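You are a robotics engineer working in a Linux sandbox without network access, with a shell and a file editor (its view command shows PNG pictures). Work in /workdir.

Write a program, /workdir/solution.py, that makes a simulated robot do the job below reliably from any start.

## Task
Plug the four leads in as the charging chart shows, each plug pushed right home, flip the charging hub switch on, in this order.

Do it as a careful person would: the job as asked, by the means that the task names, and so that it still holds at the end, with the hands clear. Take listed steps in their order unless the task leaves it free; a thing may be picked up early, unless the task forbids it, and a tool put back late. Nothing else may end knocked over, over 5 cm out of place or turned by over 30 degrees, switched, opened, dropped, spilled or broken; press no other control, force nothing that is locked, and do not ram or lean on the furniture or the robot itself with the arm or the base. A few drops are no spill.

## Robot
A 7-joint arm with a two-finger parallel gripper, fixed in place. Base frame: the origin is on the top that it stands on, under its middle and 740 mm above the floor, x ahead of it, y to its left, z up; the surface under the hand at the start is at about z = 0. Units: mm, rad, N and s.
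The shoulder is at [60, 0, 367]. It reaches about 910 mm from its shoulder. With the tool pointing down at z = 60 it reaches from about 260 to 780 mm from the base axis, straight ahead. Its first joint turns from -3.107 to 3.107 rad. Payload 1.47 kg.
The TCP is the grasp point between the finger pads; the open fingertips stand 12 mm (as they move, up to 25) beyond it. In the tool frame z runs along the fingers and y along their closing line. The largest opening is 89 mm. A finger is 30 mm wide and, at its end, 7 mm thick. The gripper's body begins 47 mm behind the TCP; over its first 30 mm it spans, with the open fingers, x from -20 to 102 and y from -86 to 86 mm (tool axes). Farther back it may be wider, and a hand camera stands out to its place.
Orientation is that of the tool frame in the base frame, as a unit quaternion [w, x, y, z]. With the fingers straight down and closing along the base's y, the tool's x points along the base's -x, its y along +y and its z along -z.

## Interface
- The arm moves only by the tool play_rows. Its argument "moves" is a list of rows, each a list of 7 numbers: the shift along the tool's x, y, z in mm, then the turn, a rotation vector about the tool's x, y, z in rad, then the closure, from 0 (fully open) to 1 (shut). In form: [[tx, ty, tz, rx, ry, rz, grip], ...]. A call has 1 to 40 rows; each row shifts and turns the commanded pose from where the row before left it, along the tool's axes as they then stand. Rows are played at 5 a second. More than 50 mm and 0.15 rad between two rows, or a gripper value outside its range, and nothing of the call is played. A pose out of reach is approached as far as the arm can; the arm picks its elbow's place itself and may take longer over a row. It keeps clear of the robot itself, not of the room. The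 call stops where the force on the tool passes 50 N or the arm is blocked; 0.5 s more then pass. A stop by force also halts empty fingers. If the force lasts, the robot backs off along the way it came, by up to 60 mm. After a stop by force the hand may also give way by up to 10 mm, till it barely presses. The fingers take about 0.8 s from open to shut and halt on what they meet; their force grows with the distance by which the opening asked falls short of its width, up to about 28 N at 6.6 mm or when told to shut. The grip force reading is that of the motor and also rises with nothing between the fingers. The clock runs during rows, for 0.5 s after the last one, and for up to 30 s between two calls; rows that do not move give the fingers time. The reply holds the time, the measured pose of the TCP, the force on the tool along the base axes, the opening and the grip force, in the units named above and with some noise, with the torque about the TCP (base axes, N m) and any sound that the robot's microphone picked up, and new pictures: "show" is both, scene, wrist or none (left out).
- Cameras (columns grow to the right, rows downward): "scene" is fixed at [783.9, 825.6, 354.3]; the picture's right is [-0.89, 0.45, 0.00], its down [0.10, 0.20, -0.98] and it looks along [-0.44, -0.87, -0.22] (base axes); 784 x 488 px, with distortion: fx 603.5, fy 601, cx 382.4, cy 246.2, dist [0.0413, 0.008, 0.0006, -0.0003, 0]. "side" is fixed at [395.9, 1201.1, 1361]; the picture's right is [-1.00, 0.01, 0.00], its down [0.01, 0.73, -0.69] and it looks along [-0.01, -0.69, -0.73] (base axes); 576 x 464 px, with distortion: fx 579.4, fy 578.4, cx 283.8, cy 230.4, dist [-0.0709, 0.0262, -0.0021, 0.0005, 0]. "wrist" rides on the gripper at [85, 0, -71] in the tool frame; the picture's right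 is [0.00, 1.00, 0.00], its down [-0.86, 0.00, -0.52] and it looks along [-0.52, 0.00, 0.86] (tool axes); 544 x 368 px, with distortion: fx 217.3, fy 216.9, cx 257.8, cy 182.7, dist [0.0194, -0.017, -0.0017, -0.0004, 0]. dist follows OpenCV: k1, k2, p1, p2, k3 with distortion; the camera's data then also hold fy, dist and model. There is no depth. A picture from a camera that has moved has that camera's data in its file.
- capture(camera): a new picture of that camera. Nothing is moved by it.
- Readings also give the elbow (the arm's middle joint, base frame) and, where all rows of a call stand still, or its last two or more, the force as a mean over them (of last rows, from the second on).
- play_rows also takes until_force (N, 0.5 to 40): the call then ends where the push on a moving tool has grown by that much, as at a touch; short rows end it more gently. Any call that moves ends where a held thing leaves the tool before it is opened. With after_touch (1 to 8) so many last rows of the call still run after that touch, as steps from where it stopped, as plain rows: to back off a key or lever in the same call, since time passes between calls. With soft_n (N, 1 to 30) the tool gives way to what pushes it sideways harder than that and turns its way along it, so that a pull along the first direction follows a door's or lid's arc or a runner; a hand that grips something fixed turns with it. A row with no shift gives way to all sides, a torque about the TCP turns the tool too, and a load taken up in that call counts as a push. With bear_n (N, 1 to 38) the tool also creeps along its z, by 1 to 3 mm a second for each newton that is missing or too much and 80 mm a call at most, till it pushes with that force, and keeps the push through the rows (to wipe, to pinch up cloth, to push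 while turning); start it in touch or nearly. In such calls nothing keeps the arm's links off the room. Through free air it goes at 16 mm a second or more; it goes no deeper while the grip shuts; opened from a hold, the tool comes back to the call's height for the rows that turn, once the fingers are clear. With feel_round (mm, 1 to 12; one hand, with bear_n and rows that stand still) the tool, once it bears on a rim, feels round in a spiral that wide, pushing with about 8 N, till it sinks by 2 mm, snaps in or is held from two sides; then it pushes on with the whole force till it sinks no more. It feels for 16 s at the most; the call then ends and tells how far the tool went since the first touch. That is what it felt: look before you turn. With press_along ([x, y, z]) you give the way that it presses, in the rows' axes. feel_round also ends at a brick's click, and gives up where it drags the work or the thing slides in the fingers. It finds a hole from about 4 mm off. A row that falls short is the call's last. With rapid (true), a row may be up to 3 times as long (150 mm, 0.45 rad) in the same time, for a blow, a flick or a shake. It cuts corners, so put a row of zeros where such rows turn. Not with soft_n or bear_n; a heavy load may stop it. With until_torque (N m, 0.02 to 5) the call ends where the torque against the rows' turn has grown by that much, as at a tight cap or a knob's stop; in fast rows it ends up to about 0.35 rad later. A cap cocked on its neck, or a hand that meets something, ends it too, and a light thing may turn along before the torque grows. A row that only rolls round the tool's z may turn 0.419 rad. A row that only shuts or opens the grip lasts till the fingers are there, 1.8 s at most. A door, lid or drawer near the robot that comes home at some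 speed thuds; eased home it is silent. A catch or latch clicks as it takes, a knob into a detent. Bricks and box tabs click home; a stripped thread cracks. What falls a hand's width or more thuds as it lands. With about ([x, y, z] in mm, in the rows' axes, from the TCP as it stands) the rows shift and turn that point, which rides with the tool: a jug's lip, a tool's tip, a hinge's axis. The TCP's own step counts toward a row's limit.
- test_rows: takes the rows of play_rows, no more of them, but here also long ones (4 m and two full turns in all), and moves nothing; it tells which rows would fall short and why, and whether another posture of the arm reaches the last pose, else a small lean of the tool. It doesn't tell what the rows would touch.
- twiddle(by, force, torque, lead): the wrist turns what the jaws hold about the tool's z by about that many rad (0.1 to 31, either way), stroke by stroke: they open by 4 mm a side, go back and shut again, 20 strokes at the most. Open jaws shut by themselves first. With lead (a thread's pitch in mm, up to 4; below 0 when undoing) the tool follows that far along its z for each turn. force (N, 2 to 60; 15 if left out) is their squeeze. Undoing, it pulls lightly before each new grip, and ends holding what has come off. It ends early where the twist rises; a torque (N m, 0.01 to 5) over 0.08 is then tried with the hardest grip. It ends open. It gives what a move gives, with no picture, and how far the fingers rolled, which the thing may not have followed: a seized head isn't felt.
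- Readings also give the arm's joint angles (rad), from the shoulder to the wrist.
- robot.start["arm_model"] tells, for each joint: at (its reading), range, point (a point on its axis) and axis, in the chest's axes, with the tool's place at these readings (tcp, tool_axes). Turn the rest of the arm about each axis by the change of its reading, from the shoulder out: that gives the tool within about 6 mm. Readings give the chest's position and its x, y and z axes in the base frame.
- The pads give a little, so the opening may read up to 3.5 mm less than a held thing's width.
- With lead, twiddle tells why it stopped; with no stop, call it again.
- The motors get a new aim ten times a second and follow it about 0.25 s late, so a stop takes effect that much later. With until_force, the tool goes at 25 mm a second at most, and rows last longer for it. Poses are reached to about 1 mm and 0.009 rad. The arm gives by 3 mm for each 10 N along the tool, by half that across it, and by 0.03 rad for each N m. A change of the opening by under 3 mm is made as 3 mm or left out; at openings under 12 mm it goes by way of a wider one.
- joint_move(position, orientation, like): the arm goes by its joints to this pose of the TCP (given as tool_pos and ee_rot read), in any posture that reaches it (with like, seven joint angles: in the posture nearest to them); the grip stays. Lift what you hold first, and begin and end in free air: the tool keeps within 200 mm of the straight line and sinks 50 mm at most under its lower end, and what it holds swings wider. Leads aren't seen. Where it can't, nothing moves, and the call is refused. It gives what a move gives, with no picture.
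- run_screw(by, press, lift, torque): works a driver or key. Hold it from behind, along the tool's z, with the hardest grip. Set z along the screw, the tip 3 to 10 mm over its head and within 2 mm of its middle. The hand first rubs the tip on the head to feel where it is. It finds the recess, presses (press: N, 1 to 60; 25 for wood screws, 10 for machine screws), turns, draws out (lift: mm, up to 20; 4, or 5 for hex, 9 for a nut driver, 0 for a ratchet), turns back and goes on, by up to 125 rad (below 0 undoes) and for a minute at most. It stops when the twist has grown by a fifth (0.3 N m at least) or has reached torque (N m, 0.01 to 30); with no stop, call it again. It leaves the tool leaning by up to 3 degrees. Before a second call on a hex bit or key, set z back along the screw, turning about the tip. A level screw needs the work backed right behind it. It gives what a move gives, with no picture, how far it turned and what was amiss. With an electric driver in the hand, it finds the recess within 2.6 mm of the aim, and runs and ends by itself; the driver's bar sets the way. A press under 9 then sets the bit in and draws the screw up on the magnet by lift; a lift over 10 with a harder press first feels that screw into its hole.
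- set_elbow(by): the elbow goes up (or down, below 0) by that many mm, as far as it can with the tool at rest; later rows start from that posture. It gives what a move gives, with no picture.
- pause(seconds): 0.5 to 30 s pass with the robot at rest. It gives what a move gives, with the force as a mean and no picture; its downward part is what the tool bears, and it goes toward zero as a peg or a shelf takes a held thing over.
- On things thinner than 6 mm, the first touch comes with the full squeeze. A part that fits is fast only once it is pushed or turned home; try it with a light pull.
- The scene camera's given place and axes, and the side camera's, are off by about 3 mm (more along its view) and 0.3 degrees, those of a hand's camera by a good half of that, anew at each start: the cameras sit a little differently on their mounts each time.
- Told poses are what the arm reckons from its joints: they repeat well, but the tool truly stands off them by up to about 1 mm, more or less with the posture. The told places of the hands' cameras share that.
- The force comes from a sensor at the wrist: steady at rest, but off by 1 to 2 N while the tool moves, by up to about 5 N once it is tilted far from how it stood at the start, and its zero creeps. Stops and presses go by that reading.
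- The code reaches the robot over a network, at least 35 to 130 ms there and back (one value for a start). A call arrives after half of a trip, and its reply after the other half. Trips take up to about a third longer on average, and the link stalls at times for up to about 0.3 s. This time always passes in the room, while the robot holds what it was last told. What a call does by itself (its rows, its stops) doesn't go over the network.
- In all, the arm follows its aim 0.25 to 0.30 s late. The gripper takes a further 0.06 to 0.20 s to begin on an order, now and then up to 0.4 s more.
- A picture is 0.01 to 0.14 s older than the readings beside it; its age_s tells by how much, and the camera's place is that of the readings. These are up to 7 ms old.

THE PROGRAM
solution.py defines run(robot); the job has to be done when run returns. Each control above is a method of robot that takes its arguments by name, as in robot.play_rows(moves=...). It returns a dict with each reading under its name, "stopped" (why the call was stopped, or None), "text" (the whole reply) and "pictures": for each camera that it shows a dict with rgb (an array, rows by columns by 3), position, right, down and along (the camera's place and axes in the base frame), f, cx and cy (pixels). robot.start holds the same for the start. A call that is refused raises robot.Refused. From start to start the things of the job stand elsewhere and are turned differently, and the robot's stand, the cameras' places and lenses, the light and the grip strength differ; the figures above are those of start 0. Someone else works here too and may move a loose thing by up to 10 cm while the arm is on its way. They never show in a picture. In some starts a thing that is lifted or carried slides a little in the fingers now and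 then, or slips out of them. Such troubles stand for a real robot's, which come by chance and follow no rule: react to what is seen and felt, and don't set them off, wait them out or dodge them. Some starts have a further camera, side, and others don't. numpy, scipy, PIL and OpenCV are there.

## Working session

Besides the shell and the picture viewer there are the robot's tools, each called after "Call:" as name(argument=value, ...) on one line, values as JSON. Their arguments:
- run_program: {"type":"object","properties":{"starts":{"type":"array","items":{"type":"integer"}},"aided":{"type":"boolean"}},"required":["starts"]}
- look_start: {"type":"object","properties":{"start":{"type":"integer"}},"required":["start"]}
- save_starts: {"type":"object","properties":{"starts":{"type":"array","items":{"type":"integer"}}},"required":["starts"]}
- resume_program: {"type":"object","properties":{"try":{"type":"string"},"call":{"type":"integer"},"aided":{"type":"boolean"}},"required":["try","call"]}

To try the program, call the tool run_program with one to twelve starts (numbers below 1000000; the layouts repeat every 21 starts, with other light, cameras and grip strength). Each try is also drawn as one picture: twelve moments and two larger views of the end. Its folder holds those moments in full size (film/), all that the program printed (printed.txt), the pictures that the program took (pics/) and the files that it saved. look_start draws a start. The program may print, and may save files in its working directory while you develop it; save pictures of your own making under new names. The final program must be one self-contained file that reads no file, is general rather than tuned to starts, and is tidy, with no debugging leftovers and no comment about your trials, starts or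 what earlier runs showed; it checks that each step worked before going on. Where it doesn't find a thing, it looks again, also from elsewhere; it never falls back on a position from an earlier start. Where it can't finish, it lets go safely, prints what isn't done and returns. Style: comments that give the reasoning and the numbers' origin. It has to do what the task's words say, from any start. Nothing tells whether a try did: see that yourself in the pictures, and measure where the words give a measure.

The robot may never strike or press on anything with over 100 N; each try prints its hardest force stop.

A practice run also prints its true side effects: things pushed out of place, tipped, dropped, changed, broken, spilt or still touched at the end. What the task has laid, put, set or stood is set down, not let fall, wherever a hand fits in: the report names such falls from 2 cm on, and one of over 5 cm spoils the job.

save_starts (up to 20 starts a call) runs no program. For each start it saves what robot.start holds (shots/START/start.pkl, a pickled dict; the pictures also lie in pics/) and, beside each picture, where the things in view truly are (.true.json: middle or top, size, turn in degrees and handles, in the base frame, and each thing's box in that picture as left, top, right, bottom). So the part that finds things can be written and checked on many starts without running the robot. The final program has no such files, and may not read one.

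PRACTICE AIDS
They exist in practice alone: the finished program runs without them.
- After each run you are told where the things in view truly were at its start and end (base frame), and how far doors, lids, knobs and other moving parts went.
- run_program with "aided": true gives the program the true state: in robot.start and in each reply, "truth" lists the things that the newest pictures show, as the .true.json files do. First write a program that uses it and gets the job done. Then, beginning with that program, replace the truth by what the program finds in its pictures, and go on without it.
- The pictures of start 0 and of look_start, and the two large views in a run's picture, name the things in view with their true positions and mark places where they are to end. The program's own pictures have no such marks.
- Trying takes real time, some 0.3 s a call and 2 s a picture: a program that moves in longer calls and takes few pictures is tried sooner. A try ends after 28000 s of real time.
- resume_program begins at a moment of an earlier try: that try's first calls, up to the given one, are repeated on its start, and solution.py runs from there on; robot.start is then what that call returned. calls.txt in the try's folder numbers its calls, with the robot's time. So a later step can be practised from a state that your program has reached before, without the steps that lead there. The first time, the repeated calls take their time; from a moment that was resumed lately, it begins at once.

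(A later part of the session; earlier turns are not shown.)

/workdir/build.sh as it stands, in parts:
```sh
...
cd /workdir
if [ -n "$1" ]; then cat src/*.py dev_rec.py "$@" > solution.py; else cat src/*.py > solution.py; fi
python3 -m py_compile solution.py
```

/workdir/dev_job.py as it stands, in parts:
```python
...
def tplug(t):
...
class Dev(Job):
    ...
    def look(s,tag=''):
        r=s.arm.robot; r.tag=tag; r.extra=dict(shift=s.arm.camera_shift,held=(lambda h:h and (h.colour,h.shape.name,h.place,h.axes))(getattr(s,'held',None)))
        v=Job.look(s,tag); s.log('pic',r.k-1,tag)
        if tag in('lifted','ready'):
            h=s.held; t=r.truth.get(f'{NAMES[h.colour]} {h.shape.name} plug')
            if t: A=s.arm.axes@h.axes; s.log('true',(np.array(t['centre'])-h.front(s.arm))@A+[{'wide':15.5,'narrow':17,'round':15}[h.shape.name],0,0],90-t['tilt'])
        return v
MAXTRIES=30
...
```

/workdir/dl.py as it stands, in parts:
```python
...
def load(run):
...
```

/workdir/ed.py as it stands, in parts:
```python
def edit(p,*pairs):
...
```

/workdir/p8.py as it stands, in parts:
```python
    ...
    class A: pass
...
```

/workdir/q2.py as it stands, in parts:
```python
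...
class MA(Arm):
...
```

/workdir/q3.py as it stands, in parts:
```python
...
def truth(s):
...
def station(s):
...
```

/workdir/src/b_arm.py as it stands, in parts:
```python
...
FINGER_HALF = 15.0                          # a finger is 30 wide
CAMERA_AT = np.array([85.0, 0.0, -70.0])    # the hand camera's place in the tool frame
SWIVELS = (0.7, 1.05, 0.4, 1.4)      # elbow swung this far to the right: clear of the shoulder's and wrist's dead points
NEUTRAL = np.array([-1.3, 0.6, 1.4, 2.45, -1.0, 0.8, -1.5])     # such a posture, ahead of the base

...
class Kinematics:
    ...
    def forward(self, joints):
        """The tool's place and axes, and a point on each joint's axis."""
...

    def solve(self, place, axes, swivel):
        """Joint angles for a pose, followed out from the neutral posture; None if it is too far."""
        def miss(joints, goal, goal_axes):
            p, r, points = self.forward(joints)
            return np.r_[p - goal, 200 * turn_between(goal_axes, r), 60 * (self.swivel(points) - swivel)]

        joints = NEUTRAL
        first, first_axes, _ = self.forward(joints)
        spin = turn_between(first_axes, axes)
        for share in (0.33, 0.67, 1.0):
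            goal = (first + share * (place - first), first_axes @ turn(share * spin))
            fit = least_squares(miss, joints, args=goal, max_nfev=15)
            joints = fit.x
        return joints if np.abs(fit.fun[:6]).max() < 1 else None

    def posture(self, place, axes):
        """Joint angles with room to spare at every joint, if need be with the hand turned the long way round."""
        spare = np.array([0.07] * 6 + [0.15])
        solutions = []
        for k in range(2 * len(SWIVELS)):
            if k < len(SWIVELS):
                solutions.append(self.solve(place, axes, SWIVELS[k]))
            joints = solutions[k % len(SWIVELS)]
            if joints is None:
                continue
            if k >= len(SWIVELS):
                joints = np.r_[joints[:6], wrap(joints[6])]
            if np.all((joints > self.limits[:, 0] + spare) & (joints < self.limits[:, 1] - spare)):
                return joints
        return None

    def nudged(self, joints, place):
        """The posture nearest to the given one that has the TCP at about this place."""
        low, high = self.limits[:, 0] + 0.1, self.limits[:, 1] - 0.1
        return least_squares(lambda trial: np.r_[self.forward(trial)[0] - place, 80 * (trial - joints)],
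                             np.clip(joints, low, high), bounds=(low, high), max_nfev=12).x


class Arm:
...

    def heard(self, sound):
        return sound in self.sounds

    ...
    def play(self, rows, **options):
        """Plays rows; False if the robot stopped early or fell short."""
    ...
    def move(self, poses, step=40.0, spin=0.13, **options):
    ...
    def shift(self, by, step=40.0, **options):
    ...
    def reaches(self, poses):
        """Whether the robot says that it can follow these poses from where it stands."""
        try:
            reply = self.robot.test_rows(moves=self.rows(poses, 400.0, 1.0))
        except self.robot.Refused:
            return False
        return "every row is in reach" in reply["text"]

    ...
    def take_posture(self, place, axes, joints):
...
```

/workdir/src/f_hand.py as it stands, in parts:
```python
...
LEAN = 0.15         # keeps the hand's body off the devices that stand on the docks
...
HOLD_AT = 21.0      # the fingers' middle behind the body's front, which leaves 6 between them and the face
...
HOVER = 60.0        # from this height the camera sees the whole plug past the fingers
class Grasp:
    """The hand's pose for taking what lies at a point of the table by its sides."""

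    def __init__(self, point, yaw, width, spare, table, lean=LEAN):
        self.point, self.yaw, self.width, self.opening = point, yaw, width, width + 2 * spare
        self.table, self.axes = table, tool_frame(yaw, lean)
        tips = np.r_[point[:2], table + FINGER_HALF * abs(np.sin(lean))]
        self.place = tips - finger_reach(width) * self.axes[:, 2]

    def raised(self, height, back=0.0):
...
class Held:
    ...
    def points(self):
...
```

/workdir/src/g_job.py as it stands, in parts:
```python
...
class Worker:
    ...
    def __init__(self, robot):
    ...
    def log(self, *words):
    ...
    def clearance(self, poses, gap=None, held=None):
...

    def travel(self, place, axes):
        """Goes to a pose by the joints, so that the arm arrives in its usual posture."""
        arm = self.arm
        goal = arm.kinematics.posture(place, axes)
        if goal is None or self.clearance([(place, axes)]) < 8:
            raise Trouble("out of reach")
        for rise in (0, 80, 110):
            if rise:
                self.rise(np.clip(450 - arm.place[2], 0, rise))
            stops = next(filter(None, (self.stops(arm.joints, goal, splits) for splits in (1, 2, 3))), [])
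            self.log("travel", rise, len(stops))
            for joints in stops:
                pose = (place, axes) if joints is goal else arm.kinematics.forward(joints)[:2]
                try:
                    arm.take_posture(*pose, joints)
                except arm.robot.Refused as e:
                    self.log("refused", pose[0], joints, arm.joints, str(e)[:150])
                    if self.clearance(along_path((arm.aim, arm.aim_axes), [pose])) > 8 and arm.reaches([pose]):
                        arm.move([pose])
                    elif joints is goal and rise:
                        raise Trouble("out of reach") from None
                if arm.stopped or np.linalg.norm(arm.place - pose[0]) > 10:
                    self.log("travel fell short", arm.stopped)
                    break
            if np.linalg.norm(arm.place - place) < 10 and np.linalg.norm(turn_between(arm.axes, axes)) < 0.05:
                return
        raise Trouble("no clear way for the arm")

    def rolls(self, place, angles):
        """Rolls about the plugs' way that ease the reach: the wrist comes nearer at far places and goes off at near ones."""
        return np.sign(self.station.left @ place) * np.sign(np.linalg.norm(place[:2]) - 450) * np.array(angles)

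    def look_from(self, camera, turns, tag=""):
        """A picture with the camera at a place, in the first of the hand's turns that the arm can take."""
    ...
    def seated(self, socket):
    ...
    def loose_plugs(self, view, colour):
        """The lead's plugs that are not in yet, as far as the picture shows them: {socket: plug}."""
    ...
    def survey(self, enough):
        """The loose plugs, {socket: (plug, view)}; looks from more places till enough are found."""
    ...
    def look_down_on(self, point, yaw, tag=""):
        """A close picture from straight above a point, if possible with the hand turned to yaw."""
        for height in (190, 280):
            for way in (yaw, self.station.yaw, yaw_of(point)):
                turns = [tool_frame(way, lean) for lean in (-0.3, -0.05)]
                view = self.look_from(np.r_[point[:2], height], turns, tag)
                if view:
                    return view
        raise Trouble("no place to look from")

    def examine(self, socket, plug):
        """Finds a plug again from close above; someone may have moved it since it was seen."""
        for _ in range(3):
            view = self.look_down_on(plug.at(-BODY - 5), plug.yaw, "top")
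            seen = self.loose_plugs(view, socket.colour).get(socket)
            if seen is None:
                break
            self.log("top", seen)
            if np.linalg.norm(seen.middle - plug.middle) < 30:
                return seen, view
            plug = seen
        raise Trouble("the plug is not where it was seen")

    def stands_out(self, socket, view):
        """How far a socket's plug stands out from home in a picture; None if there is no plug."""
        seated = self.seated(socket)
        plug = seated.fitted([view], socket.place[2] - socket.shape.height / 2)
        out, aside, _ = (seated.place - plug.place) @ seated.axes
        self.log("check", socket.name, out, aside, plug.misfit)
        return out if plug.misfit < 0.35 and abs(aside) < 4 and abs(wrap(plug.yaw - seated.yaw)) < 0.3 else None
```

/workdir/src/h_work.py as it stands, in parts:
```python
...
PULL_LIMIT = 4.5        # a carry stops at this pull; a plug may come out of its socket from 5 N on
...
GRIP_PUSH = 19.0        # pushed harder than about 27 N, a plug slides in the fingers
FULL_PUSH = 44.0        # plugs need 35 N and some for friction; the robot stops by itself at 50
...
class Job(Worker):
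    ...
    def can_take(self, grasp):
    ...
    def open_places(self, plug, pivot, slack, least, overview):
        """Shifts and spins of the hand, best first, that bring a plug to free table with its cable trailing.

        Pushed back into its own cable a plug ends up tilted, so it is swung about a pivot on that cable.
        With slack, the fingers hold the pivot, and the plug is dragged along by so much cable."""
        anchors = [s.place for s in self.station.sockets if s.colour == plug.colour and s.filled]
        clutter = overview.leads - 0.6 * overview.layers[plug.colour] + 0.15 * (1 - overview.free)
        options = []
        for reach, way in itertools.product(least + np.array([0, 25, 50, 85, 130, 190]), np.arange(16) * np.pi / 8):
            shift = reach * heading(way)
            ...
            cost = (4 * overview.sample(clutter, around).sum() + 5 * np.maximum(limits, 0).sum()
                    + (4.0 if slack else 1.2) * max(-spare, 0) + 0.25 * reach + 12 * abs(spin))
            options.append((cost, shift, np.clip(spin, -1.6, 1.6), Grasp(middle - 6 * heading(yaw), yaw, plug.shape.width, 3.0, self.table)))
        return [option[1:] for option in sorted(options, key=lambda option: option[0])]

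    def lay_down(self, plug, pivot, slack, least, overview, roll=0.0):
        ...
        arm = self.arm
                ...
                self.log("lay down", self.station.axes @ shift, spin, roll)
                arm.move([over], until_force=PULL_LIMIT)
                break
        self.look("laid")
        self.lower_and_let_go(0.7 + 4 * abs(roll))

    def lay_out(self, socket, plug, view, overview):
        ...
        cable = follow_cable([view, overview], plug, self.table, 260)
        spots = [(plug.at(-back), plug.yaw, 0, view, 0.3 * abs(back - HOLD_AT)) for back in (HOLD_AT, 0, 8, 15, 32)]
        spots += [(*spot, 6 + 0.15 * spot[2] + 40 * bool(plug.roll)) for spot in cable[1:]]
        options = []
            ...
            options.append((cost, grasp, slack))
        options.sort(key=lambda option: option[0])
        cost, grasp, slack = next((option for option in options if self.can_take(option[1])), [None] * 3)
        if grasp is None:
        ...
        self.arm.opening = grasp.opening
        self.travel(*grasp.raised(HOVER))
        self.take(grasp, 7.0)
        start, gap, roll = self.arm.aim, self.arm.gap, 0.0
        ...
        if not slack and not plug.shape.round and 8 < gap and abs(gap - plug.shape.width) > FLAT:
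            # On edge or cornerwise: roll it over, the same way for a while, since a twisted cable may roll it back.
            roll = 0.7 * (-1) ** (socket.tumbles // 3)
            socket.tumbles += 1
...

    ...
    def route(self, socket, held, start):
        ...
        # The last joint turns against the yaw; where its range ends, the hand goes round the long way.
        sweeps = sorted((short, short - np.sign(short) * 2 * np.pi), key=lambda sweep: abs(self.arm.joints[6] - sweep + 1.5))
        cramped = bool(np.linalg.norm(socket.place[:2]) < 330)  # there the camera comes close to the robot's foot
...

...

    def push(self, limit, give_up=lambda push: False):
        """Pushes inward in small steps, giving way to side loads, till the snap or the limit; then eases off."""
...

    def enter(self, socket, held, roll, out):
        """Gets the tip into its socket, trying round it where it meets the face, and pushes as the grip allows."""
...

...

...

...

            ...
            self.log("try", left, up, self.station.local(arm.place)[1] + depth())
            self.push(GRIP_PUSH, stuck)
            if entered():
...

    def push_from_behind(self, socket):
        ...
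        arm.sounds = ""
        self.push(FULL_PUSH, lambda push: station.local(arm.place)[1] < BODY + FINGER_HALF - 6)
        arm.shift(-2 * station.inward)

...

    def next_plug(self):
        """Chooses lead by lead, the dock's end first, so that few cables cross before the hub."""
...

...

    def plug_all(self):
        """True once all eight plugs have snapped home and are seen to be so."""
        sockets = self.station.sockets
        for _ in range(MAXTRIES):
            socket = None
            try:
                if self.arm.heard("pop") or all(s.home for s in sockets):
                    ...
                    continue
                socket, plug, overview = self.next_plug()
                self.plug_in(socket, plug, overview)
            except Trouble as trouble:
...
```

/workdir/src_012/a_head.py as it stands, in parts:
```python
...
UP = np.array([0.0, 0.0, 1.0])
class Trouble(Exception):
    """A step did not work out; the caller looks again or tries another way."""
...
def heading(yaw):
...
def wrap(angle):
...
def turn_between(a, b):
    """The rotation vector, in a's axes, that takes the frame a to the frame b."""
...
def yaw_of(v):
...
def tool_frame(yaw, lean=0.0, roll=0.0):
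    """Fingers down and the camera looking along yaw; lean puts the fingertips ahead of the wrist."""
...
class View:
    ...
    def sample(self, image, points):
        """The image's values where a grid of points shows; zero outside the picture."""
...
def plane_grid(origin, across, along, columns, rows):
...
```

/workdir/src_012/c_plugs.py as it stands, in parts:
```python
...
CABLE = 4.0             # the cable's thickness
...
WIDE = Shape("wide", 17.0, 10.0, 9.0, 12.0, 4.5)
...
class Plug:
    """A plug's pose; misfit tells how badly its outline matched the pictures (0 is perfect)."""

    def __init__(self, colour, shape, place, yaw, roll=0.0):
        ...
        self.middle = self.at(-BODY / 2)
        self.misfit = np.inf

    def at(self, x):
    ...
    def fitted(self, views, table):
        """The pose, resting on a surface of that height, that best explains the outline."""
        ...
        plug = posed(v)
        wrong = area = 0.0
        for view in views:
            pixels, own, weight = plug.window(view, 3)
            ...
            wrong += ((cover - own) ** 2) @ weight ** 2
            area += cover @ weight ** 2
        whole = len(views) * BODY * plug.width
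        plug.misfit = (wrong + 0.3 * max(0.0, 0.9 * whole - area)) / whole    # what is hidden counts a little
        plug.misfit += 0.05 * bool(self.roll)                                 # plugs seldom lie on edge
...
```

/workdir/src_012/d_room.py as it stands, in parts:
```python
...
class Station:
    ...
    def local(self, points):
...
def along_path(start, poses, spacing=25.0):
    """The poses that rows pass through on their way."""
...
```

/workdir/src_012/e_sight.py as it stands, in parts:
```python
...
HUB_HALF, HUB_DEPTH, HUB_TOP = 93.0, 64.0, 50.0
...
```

View /workdir/v/a.png

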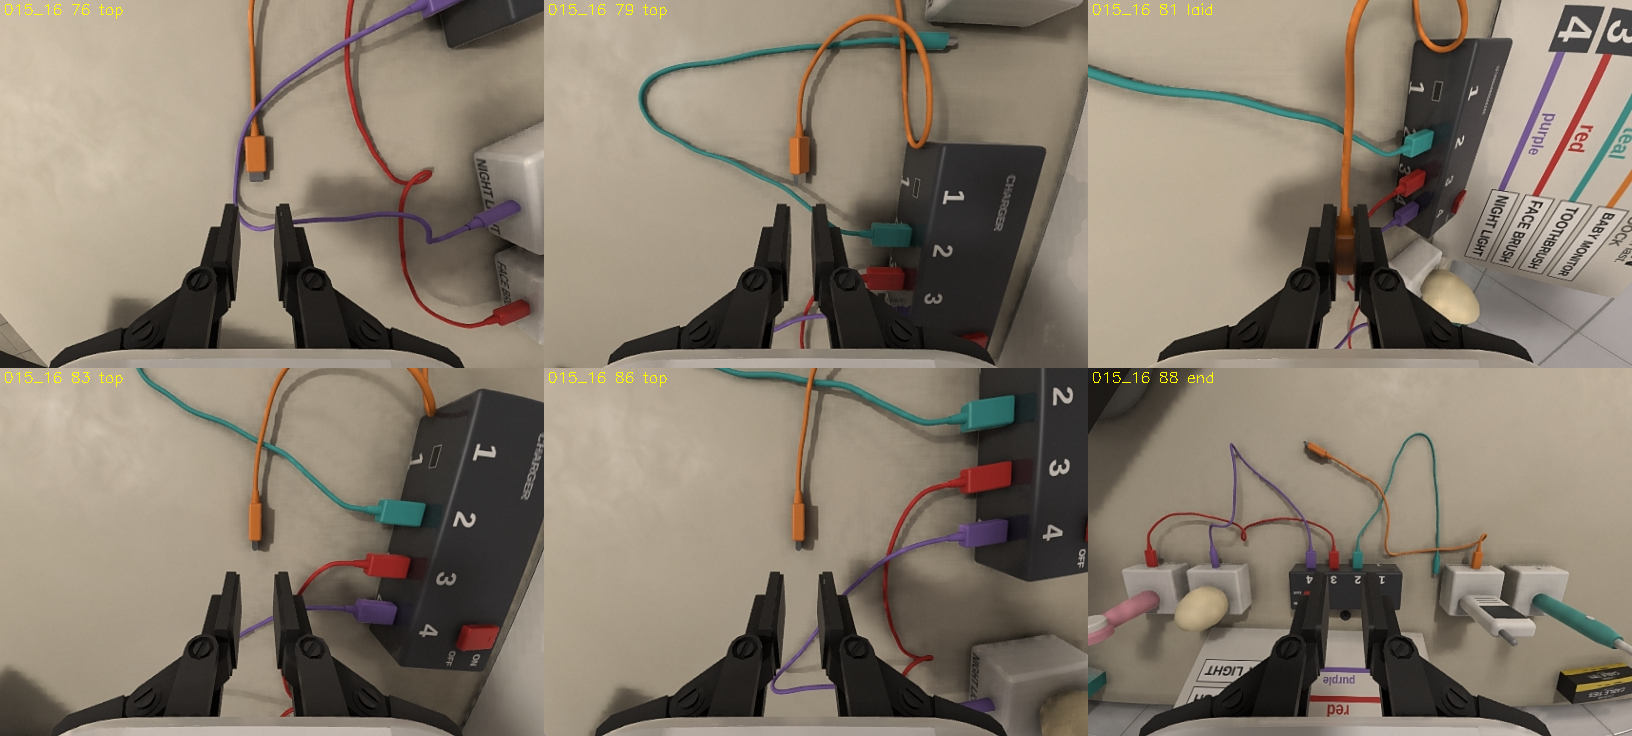

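```bash
cd /workdir
python3 - <<'E'
from ed import edit
edit('src/b_arm.py',
("SWIVELS = (0.7, 1.05, 0.4, 1.4) ","SWIVELS = (0.7, 0.4, 1.05)      "),
("NEUTRAL = np","FOLD = 2.85         # the robot swings its joints only into postures whose elbow is folded less than this\nNEUTRAL = np"),
('''    def solve(self, place, axes, swivel):
        """Joint angles for a pose, followed out from the neutral posture; None if it is too far."""''','''    def solve(self, place, axes, swivel, joints=NEUTRAL):
        """Joint angles for a pose, followed out from a known posture; None if it is too far."""'''),
("        joints = NEUTRAL\n        first,","        first,"),
(("    def posture(self, place, axes):","    def nudged"),'''    def posture(self, place, axes, may_flip=True):
        """Joint angles for a pose with room to spare at every joint; None if there are none.

        Where the last joint's range ends, a wrist that is flipped over takes it to the range's middle,
        at the cost of 150 in reach. Failing that, the hand is turned the long way round."""
        spare = np.array([0.07] * 6 + [0.13])
        for swivel in SWIVELS:
            joints = self.solve(place, axes, swivel)
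            if joints is None:
                continue
            options = [joints, np.r_[joints[:6], wrap(joints[6])]]
            if may_flip and -4.0 < joints[6] < -2.8:
                options.insert(0, self.solve(place, axes, swivel, joints * [1, 1, 1, 1, 1, -1, 1] + [0, 0, 0, 0, np.pi, 0, np.pi]))
            for joints in options:
                if joints is not None and np.all((joints > self.limits[:, 0] + spare) & (joints < self.limits[:, 1] - spare)):
                    return joints
        return None

'''),
('''        low, high = self.limits[:, 0] + 0.1, self.limits[:, 1] - 0.1
''','''        low, high = self.limits[:, 0] + 0.1, self.limits[:, 1] - 0.1
        high[3] = FOLD
'''),
('''        return "every row is in reach" in reply["text"]''','''        self.why = reply["text"]
        return "every row is in reach" in reply["text"]'''))

edit('src/g_job.py',
(("    def travel(","    def rolls("),'''    def travel(self, place, axes, may_flip=True):
        """Goes to a pose by the joints, so that the arm arrives in a known posture."""
        arm = self.arm
        goal = arm.kinematics.posture(place, axes, may_flip)
        if goal is None or self.clearance([(place, axes)]) < 8:
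            raise Trouble("out of reach")
        last = goal if goal[3] < FOLD else arm.kinematics.nudged(goal, place + 30 * UP)     # rows do the rest
        for rise in (0, 80, 110):
            if rise:
                self.rise(np.clip(450 - arm.place[2], 0, rise))
            stops = next(filter(None, (self.stops(arm.joints, last, splits) for splits in (1, 2, 3))), [])
            self.log("travel", rise, len(stops))
            try:
                for joints in stops:
                    arm.take_posture(*((place, axes) if joints is goal else arm.kinematics.forward(joints)[:2]), joints)
                    if arm.stopped:
                        self.log("travel stopped", arm.stopped)
                        break
            except arm.robot.Refused as e:
                self.log("refused", joints, arm.joints, str(e)[:150])
            line = [(place, axes)]
            if (stops and not arm.is_at(place, axes) and not arm.stopped
                    and self.clearance(along_path((arm.aim, arm.aim_axes), line)) > 6 and arm.reaches(line)):
                arm.move(line)
            if arm.is_at(place, axes):
                return
        raise Trouble("no clear way for the arm")

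'''),
('''        for height in (190, 280):
            for way in (yaw, self.station.yaw, yaw_of(point)):
                turns = [tool_frame(way, lean) for lean in (-0.3, -0.05)]
                view = self.look_from(np.r_[point[:2], height], turns, tag)
                if view:
                    return view
''','''        ways = [yaw, *(self.station.yaw + np.array([0, -1.3, -2.2, 1.2])), yaw_of(point)]
        for height, lean, way in itertools.product((190, 270, 350), (-0.3, -0.05, 0.3), ways):
            view = self.look_from(np.r_[point[:2], height], [tool_frame(way, lean)], tag)
            if view:
                return view
'''),
('''            seen = self.loose_plugs(view, socket.colour).get(socket)
            if seen is None:
                break
''','''            seen = self.loose_plugs(view, socket.colour).get(socket) or plug.fitted([view], self.table)
            if seen.shown < 0.5:    # a poor outline may be due to cables nearby, but its colour has to be there
                break
'''),
('''        return out if plug.misfit < 0.35 and abs(aside) < 4 and abs(wrap(plug.yaw - seated.yaw)) < 0.3 else None''',
'''        # One that has dropped to the table seems, from the camera's side, to stand out by more than its tip.
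        in_line = abs(aside) < 4 and abs(wrap(plug.yaw - seated.yaw)) < 0.3
        return out if plug.misfit < 0.35 and in_line and out < socket.shape.tip + 1.5 else None'''))
edit('src/b_arm.py',('''    def heard(self''','''    def is_at(self, place, axes):
        return np.linalg.norm(self.place - place) < 8 and np.linalg.norm(turn_between(self.axes, axes)) < 0.04

    def heard(self'''))
edit('src/c_plugs.py',
("        self.misfit = np.inf\n","        self.misfit, self.shown = np.inf, 0.0\n"),
('''"""A plug's pose; misfit tells how badly its outline matched the pictures (0 is perfect)."""''','''"""A plug's pose, how badly its outline matched the pictures (0 is perfect) and how much of it showed its colour."""'''),
("        wrong = area = 0.0\n","        wrong = area = coloured = 0.0\n"),
("            area += cover @ weight ** 2\n","            area += cover @ weight ** 2\n            coloured += (cover * own) @ weight ** 2\n"),
("        plug.misfit = (wrong","        plug.shown = coloured / whole\n        plug.misfit = (wrong"))
edit('src/f_hand.py',
('''    def __init__(self, point, yaw, width, spare, table, lean=LEAN):
        self.point, self.yaw, self.width, self.opening = point, yaw, width, width + 2 * spare
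        self.table, self.axes = table, tool_frame(yaw, lean)
        tips = np.r_[point[:2], table + FINGER_HALF * abs(np.sin(lean))]
''','''    def __init__(self, point, yaw, width, spare, table, lean=LEAN, roll=0.0):
        self.point, self.yaw, self.width, self.opening = point, yaw, width, width + 2 * spare
        self.table, self.axes = table, tool_frame(yaw, lean, roll)
        tips = np.r_[point[:2], table + FINGER_HALF * abs(np.sin(lean)) + (self.opening / 2 + 7) * abs(np.sin(roll))]
'''))
edit('src/h_work.py',
(("        spots = [(plug.at(-back)","        options.sort(key=lambda option: option[0])\n        cost, grasp"),'''        spots = [(plug.at(-back), plug.yaw, 0, view, 0.3 * abs(back - HOLD_AT)) for back in (HOLD_AT, 4, 12, 27)]
        spots += [(*spot, 6 + 0.15 * spot[2] + 40 * bool(plug.roll)) for spot in cable[1:]]
        tilts = ((0, 0), (0.2, 0), (-0.2, 0), (0.4, 0), (-0.4, 0), (0, 0.2), (0, -0.2))
        options = []
        for (point, yaw, slack, seen_in, cost), spare, flip, (lean, roll) in itertools.product(spots, (5, 3), (0, np.pi), tilts):
            if roll and (slack or spare > 3):       # rolled fingers don't get low enough for a cable
                continue
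            low_corner = -25 * lean * heading(yaw + flip)       # leaning fingers pinch with that corner only
            grasp = Grasp(point - low_corner, yaw + flip, CABLE if slack else plug.width, spare, self.table, lean, roll)
            cost += grasp.litter(seen_in, plug) + flip + 5 - spare + 15 * abs(lean) + 30 * abs(roll)
            cost += 15 * sum(np.linalg.norm(grasp.point - tried) < 12 for tried in socket.tried)
            options.append((cost, grasp, slack))
'''),
('''            # On edge or cornerwise: roll it over, the same way for a while, since a twisted cable may roll it back.
            roll = 0.7 * (-1) ** (socket.tumbles // 3)''','''            # On edge or cornerwise: roll it over, each way in turn, since a twisted cable rolls it back from one.
            roll = 0.7 * (-1) ** socket.tumbles'''),
('''                    + (4.0 if slack else 1.2) * max(-spare, 0) + 0.25 * reach + 12 * abs(spin))''',
'''                    + (4.0 if slack else 1.2) * max(-spare, 0) + 0.25 * reach + 12 * abs(spin)
                    + 150 * max(0.0, 1.0 - abs(wrap(yaw - yaw_of(middle) - 1.6))))      # there the last joint's range ends'''),
('''                arm.move([over], until_force=PULL_LIMIT)
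                break
''','''                arm.move([over], until_force=PULL_LIMIT)
                break
        else:
            self.log("no place", arm.joints, arm.why[:300])
'''),
(("    def push(self","    def enter("),'''    def push(self, limit, play, give_up):
        """Pushes inward in small steps till the snap or the limit, then eases off; gives way to side loads by up to play."""
        arm, inward, rest = self.arm, self.station.inward, self.arm.force
        across = self.station.axes[[0, 2]]
        # The arm gives by 0.3 mm for each newton at 500 from its shoulder, and by the lever's square elsewhere.
        gain = 0.2 * min(np.linalg.norm((arm.place - arm.kinematics.points[1])[:2]) / 500, 1.1) ** 2
        first = arm.place
        arm.shift(22 * inward, step=2, until_force=4)
        for _ in range(22):
            force, stray = arm.force - rest, across @ (arm.place - first)
            push = -force @ inward
            self.log("  push", round(self.station.local(arm.place)[1], 1), self.station.axes @ force, stray, arm.sounds)
            if arm.heard("snap") or push > limit or give_up(push):
                break
            give = np.clip(gain * across @ force, -play - stray, play - stray)
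            arm.shift(2.5 * inward + np.clip(give, -1.0, 1.0) @ across)
        arm.move([(arm.place, arm.aim_axes)], step=8)

'''),
("self.push(GRIP_PUSH, stuck)","self.push(GRIP_PUSH, 3.0, stuck)"),
("self.push(FULL_PUSH, lambda","self.push(FULL_PUSH, 1.5, lambda"),
('''            self.travel(*grasp.raised(HOVER))
        except Trouble:''','''            self.travel(*grasp.raised(HOVER), may_flip=np.linalg.norm(socket.place[:2]) < 620)
        except Trouble:'''),
("key=lambda sweep: abs(self.arm.joints[6] - sweep + 1.5))","key=lambda sweep: max(abs(self.arm.joints[6] - sweep), 3.0))"),
(("    def next_plug","    def plug_all"),'''    def next_plug(self, last):
        """Goes lead by lead, those next to the row first, since later cables pass over them.

        The hub's end goes first: that is the shorter way, and it doesn't take a cable across itself."""
        sockets = self.station.sockets
        begun = [s for s in sockets if not s.filled and s.failures < 5 and last and s.colour == last.colour]
        found = self.survey(lambda found: bool(begun) and all(s in found for s in begun))
        if not found:
            raise Trouble("no loose plug is in sight")

        def cost(socket):
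            plug, view = found[socket]
            litter = Grasp(plug.at(-HOLD_AT), plug.yaw, plug.shape.width, 3.0, self.table).litter(view, plug)
            row = plane_grid(self.station.at(0, -8, HUB_TOP), self.station.left, self.station.inward,
                             np.arange(-380, 380, 2.0), np.arange(0, 8, 2.0))
            draped = (view.sample(view.layers[socket.colour], row) > 0.8).sum() > 3
            lead = [found[s][0] for s in found if s.colour == socket.colour]
            ahead = [self.station.axes @ (other.middle - socket.place) for other in lead if other is not plug]
            buries = any(abs(left) < 45 and out < 130 for left, out, _ in ahead)    # its cable would hang over the other plug
            return (0.5 * min(litter, 100) + 100 * plug.misfit + 30 * max(socket.failures - 4, 0) - 100 * draped
                    - 200 * (socket in begun) - 30 * (socket in self.station.ports) + 60 * buries
                    + 0.6 * np.mean([self.station.local(other.middle)[1] for other in lead]))

        socket = min(found, key=cost)
        self.log("next", socket.name, {s.name[-7:]: round(cost(s)) for s in found})
        return socket, *found[socket]

'''),
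('''        for _ in range(MAXTRIES):
            socket = None
''','''        last = None
        for _ in range(MAXTRIES):
            socket = None
'''),
('''                socket, plug, overview = self.next_plug()
''','''                socket, plug, overview = self.next_plug(last)
                last = socket
'''))
edit('dev_rec.py',("A+[{'wide':15.5,'narrow':17,'round':15}[h.shape.name],0,0],90-t['tilt'])","A+[{'wide':15.5,'narrow':17,'round':15}[h.shape.name],0,0],90-t['tilt'],'UPSIDE' if h.shape.name!='round' and heading(np.radians(t['yaw']+90))@A[:,0]<0 else '')"))
E
cat > seg.sh <<'E'
#!/bin/sh
# seg.sh RUN N : log of the N-th attempt, compact
awk -v n=$2 '$3=="next"{k++} k==n' runs/$1/dev.txt | cut -c1-4,12-330 | sed 's/  */ /g; s/STOP.*//; s/\[ /[/g' | grep -v " pic [0-9]* \(survey\)\| travel 0 [1-9]\| next .*{" | sed "s/ tilt 90//; s/\.0\b//g" | awk '{ if ($2=="push") printf "%s%s%s ", $3,$4","$5","$6,$9$10; else if ($2=="pic") printf "#%s ",$3; else {$1=""; printf "|%s ", $0}}'; echo
E
sh build.sh dev_job.py; python3 q2.py | head -3
cat > q7.py <<'E'
# offline: first grasp options for each initial plug
exec(open('q2.py').read().split('for s in range(21)')[0])
from q3 import truth,station
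np.set_printoptions(precision=2)
def best(w,p,cab):
    spots=[(p.at(-b),p.yaw,0,.3*abs(b-21)) for b in (21,4,12,27)]+[(p.at(-b),p.yaw,b,6+.15*b) for b in cab]
    O=[]
    for (pt,yaw,sl,c),spare,flip,(lean,roll) in itertools.product(spots,(5,3),(0,np.pi),((0,0),(.2,0),(-.2,0),(.4,0),(-.4,0),(0,.2),(0,-.2))):
        if roll and (sl or spare>3): continue
        O.append((c+flip+5-spare+15*abs(lean)+30*abs(roll),Grasp(pt+25*lean*heading(yaw+flip),yaw+flip,4 if sl else p.width,spare,0,lean,roll),(sl,int(flip),lean,roll)))
    O.sort(key=lambda o:o[0]); t=time.time()
    return next((o[2] for o in O if w.can_take(o[1])),None),round(time.time()-t,1)
for s in range(21):
    d=pickle.load(open(f'shots/{s}/start.pkl','rb')); T=station(s); t=truth(s)
    w=Job.__new__(Job); w.arm=MA(d); w.station=T; w.colours=[]; w.touches=[0]; o=[]
    P=[(n,tplug(t[n+' plug'])) for n in ('red narrow','red wide','teal round','teal wide','orange narrow','orange wide','purple round','purple wide') if n+' plug' in t]
    if s==6: P.append(('E',Plug(1,WIDE,np.array([742,248,5.])+15*heading(np.radians(-148)),np.radians(-148))))
    for n,p in P:
        g=Grasp(p.at(-21),p.yaw,p.shape.width,3,0)
        if not w.can_take(g): o.append(f"{n}{T.local(p.middle)[:2].round()}{best(w,p,range(53,150,10))}")
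        else:
            j=w.arm.kinematics.posture(*g.raised(60))
            if j[5]<0 or j[6]>2: o.append(f"[{n} {'flip' if j[5]<0 else 'wrap'}]")
    print(s,*o)
E
python3 q7.py
```

```text
0 red narrow[-155.   36.]((0, 0, 0, -0.2), 0.1) teal round[47. 38.]((0, 0, 0, 0.2), 0.1)
1 red narrow[-77.  35.]((0, 0, 0, -0.2), 0.2) [red wide flip] teal round[122.  71.]((0, 0, 0, 0), 0.0)
2 [red narrow flip] [red wide flip] teal round[144.  48.]((0, 0, 0, 0), 0.0)
3 red narrow[-138.   35.]((0, 3, 0, 0), 0.0) [red wide flip] [orange narrow flip]
4 red narrow[-145.   47.]((0, 0, 0, 0), 0.0)
5
6 red narrow[-189.   38.]((0, 0, 0, -0.2), 0.1) teal round[103.  15.]((53, 3, 0.2, 0), 0.4) E[250.  53.]((0, 0, 0, 0.2), 0.1)
7 red narrow[-132.   41.]((0, 0, 0, 0), 0.1) teal round[171.  26.]((0, 0, -0.2, 0), 0.1)
8
9 [red narrow flip] [red wide flip]
10 teal round[127.  25.]((0, 3, 0, 0), 0.1)
11 [orange narrow flip] [orange wide flip]
12
13 red narrow[-101.   50.]((0, 0, 0, 0), 0.1) [red wide flip] teal round[45. 35.]((0, 0, 0, 0.2), 0.1) [orange narrow flip] [orange wide flip]
14 red narrow[-36.  42.]((0, 0, 0, -0.2), 0.1) [red wide flip] [orange narrow flip] [orange wide flip]
15 [orange narrow flip]
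16 [red narrow flip] [red wide flip] teal round[178.  23.](None, 0.8) [orange narrow flip] [orange wide flip]
17 red narrow[-184.   46.]((0, 0, 0, -0.2), 0.1) [red wide flip] [orange narrow flip]
18 [red narrow flip] [red wide flip] teal round[ 0. 51.]((0, 0, 0, 0), 0.0) [orange narrow flip] [orange wide flip]
19 [red narrow flip] [red wide flip] teal round[163.  33.]((0, 0, -0.4, 0), 0.1) [orange narrow flip] [orange wide flip]
20Traceback (most recent call last):
  File "<stdin>", line 198, in <module>
  File "/workdir/ed.py", line 7, in edit
    assert s.count(a)==1,(p,a,s.count(a)); s=s.replace(a,b)
           ^^^^^^^^^^^^^
AssertionError: ('/workdir/dev_rec.py', "A+[{'wide':15.5,'narrow':17,'round':15}[h.shape.name],0,0],90-t['tilt'])", 0)
Traceback (most recent call last):
  File "/workdir/q2.py", line 19, in <module>
    w.arm.n=0; r=w.look_at_row(*v); o.append(f"{w.arm.n if r else '-'}({w.arm.joints[3]:.1f})")
                 ~~~~~~~~~~~~~^^^^
  File "core", line 976, in look_at_row
  File "core", line 966, in look_from
  File "core", line 952, in travel
  File "core", line 289, in reaches
AttributeError: type object 'R' has no attribute 'test_rows'
```

```bash
cd /workdir && ls && wc -l src/*.py dev_*.py
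```

```text
__pycache__
build.sh
c1.py
dev_job.py
dev_rec.py
dev_res.py
dl.py
ed.py
k1.py
k2.py
kin.py
lib0.py
m1.py
m2.py
m3.py
m4.py
m5.py
m6.py
m7.py
mkres.py
mont.py
mv.py
p1.py
p10.py
p11.py
p12.py
p13.py
p2.py
p3.py
p4.py
p5.py
p6.py
p7.py
p8.py
p9.py
pics
q1.py
q2.py
q3.py
q4.py
q5.py
q6.py
q7.py
runs
seg.sh
sh.py
sh2.py
sh3.py
shots
showlog.py
solution.py
src
src_012
start0
sum.sh
t1.py
t2.py
t3.py
t4.py
v
v1.py
x1.py
x2.py
x3.py
  117 src/a_head.py
  197 src/b_arm.py
  176 src/c_plugs.py
   70 src/d_room.py
  225 src/e_sight.py
   73 src/f_hand.py
  255 src/g_job.py
  474 src/h_work.py
   38 dev_job.py
   23 dev_rec.py
   14 dev_res.py
 1662 total
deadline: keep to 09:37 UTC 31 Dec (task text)
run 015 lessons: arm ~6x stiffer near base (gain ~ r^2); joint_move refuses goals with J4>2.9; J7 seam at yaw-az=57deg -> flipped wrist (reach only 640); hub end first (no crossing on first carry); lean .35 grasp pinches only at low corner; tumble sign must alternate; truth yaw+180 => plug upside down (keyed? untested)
```

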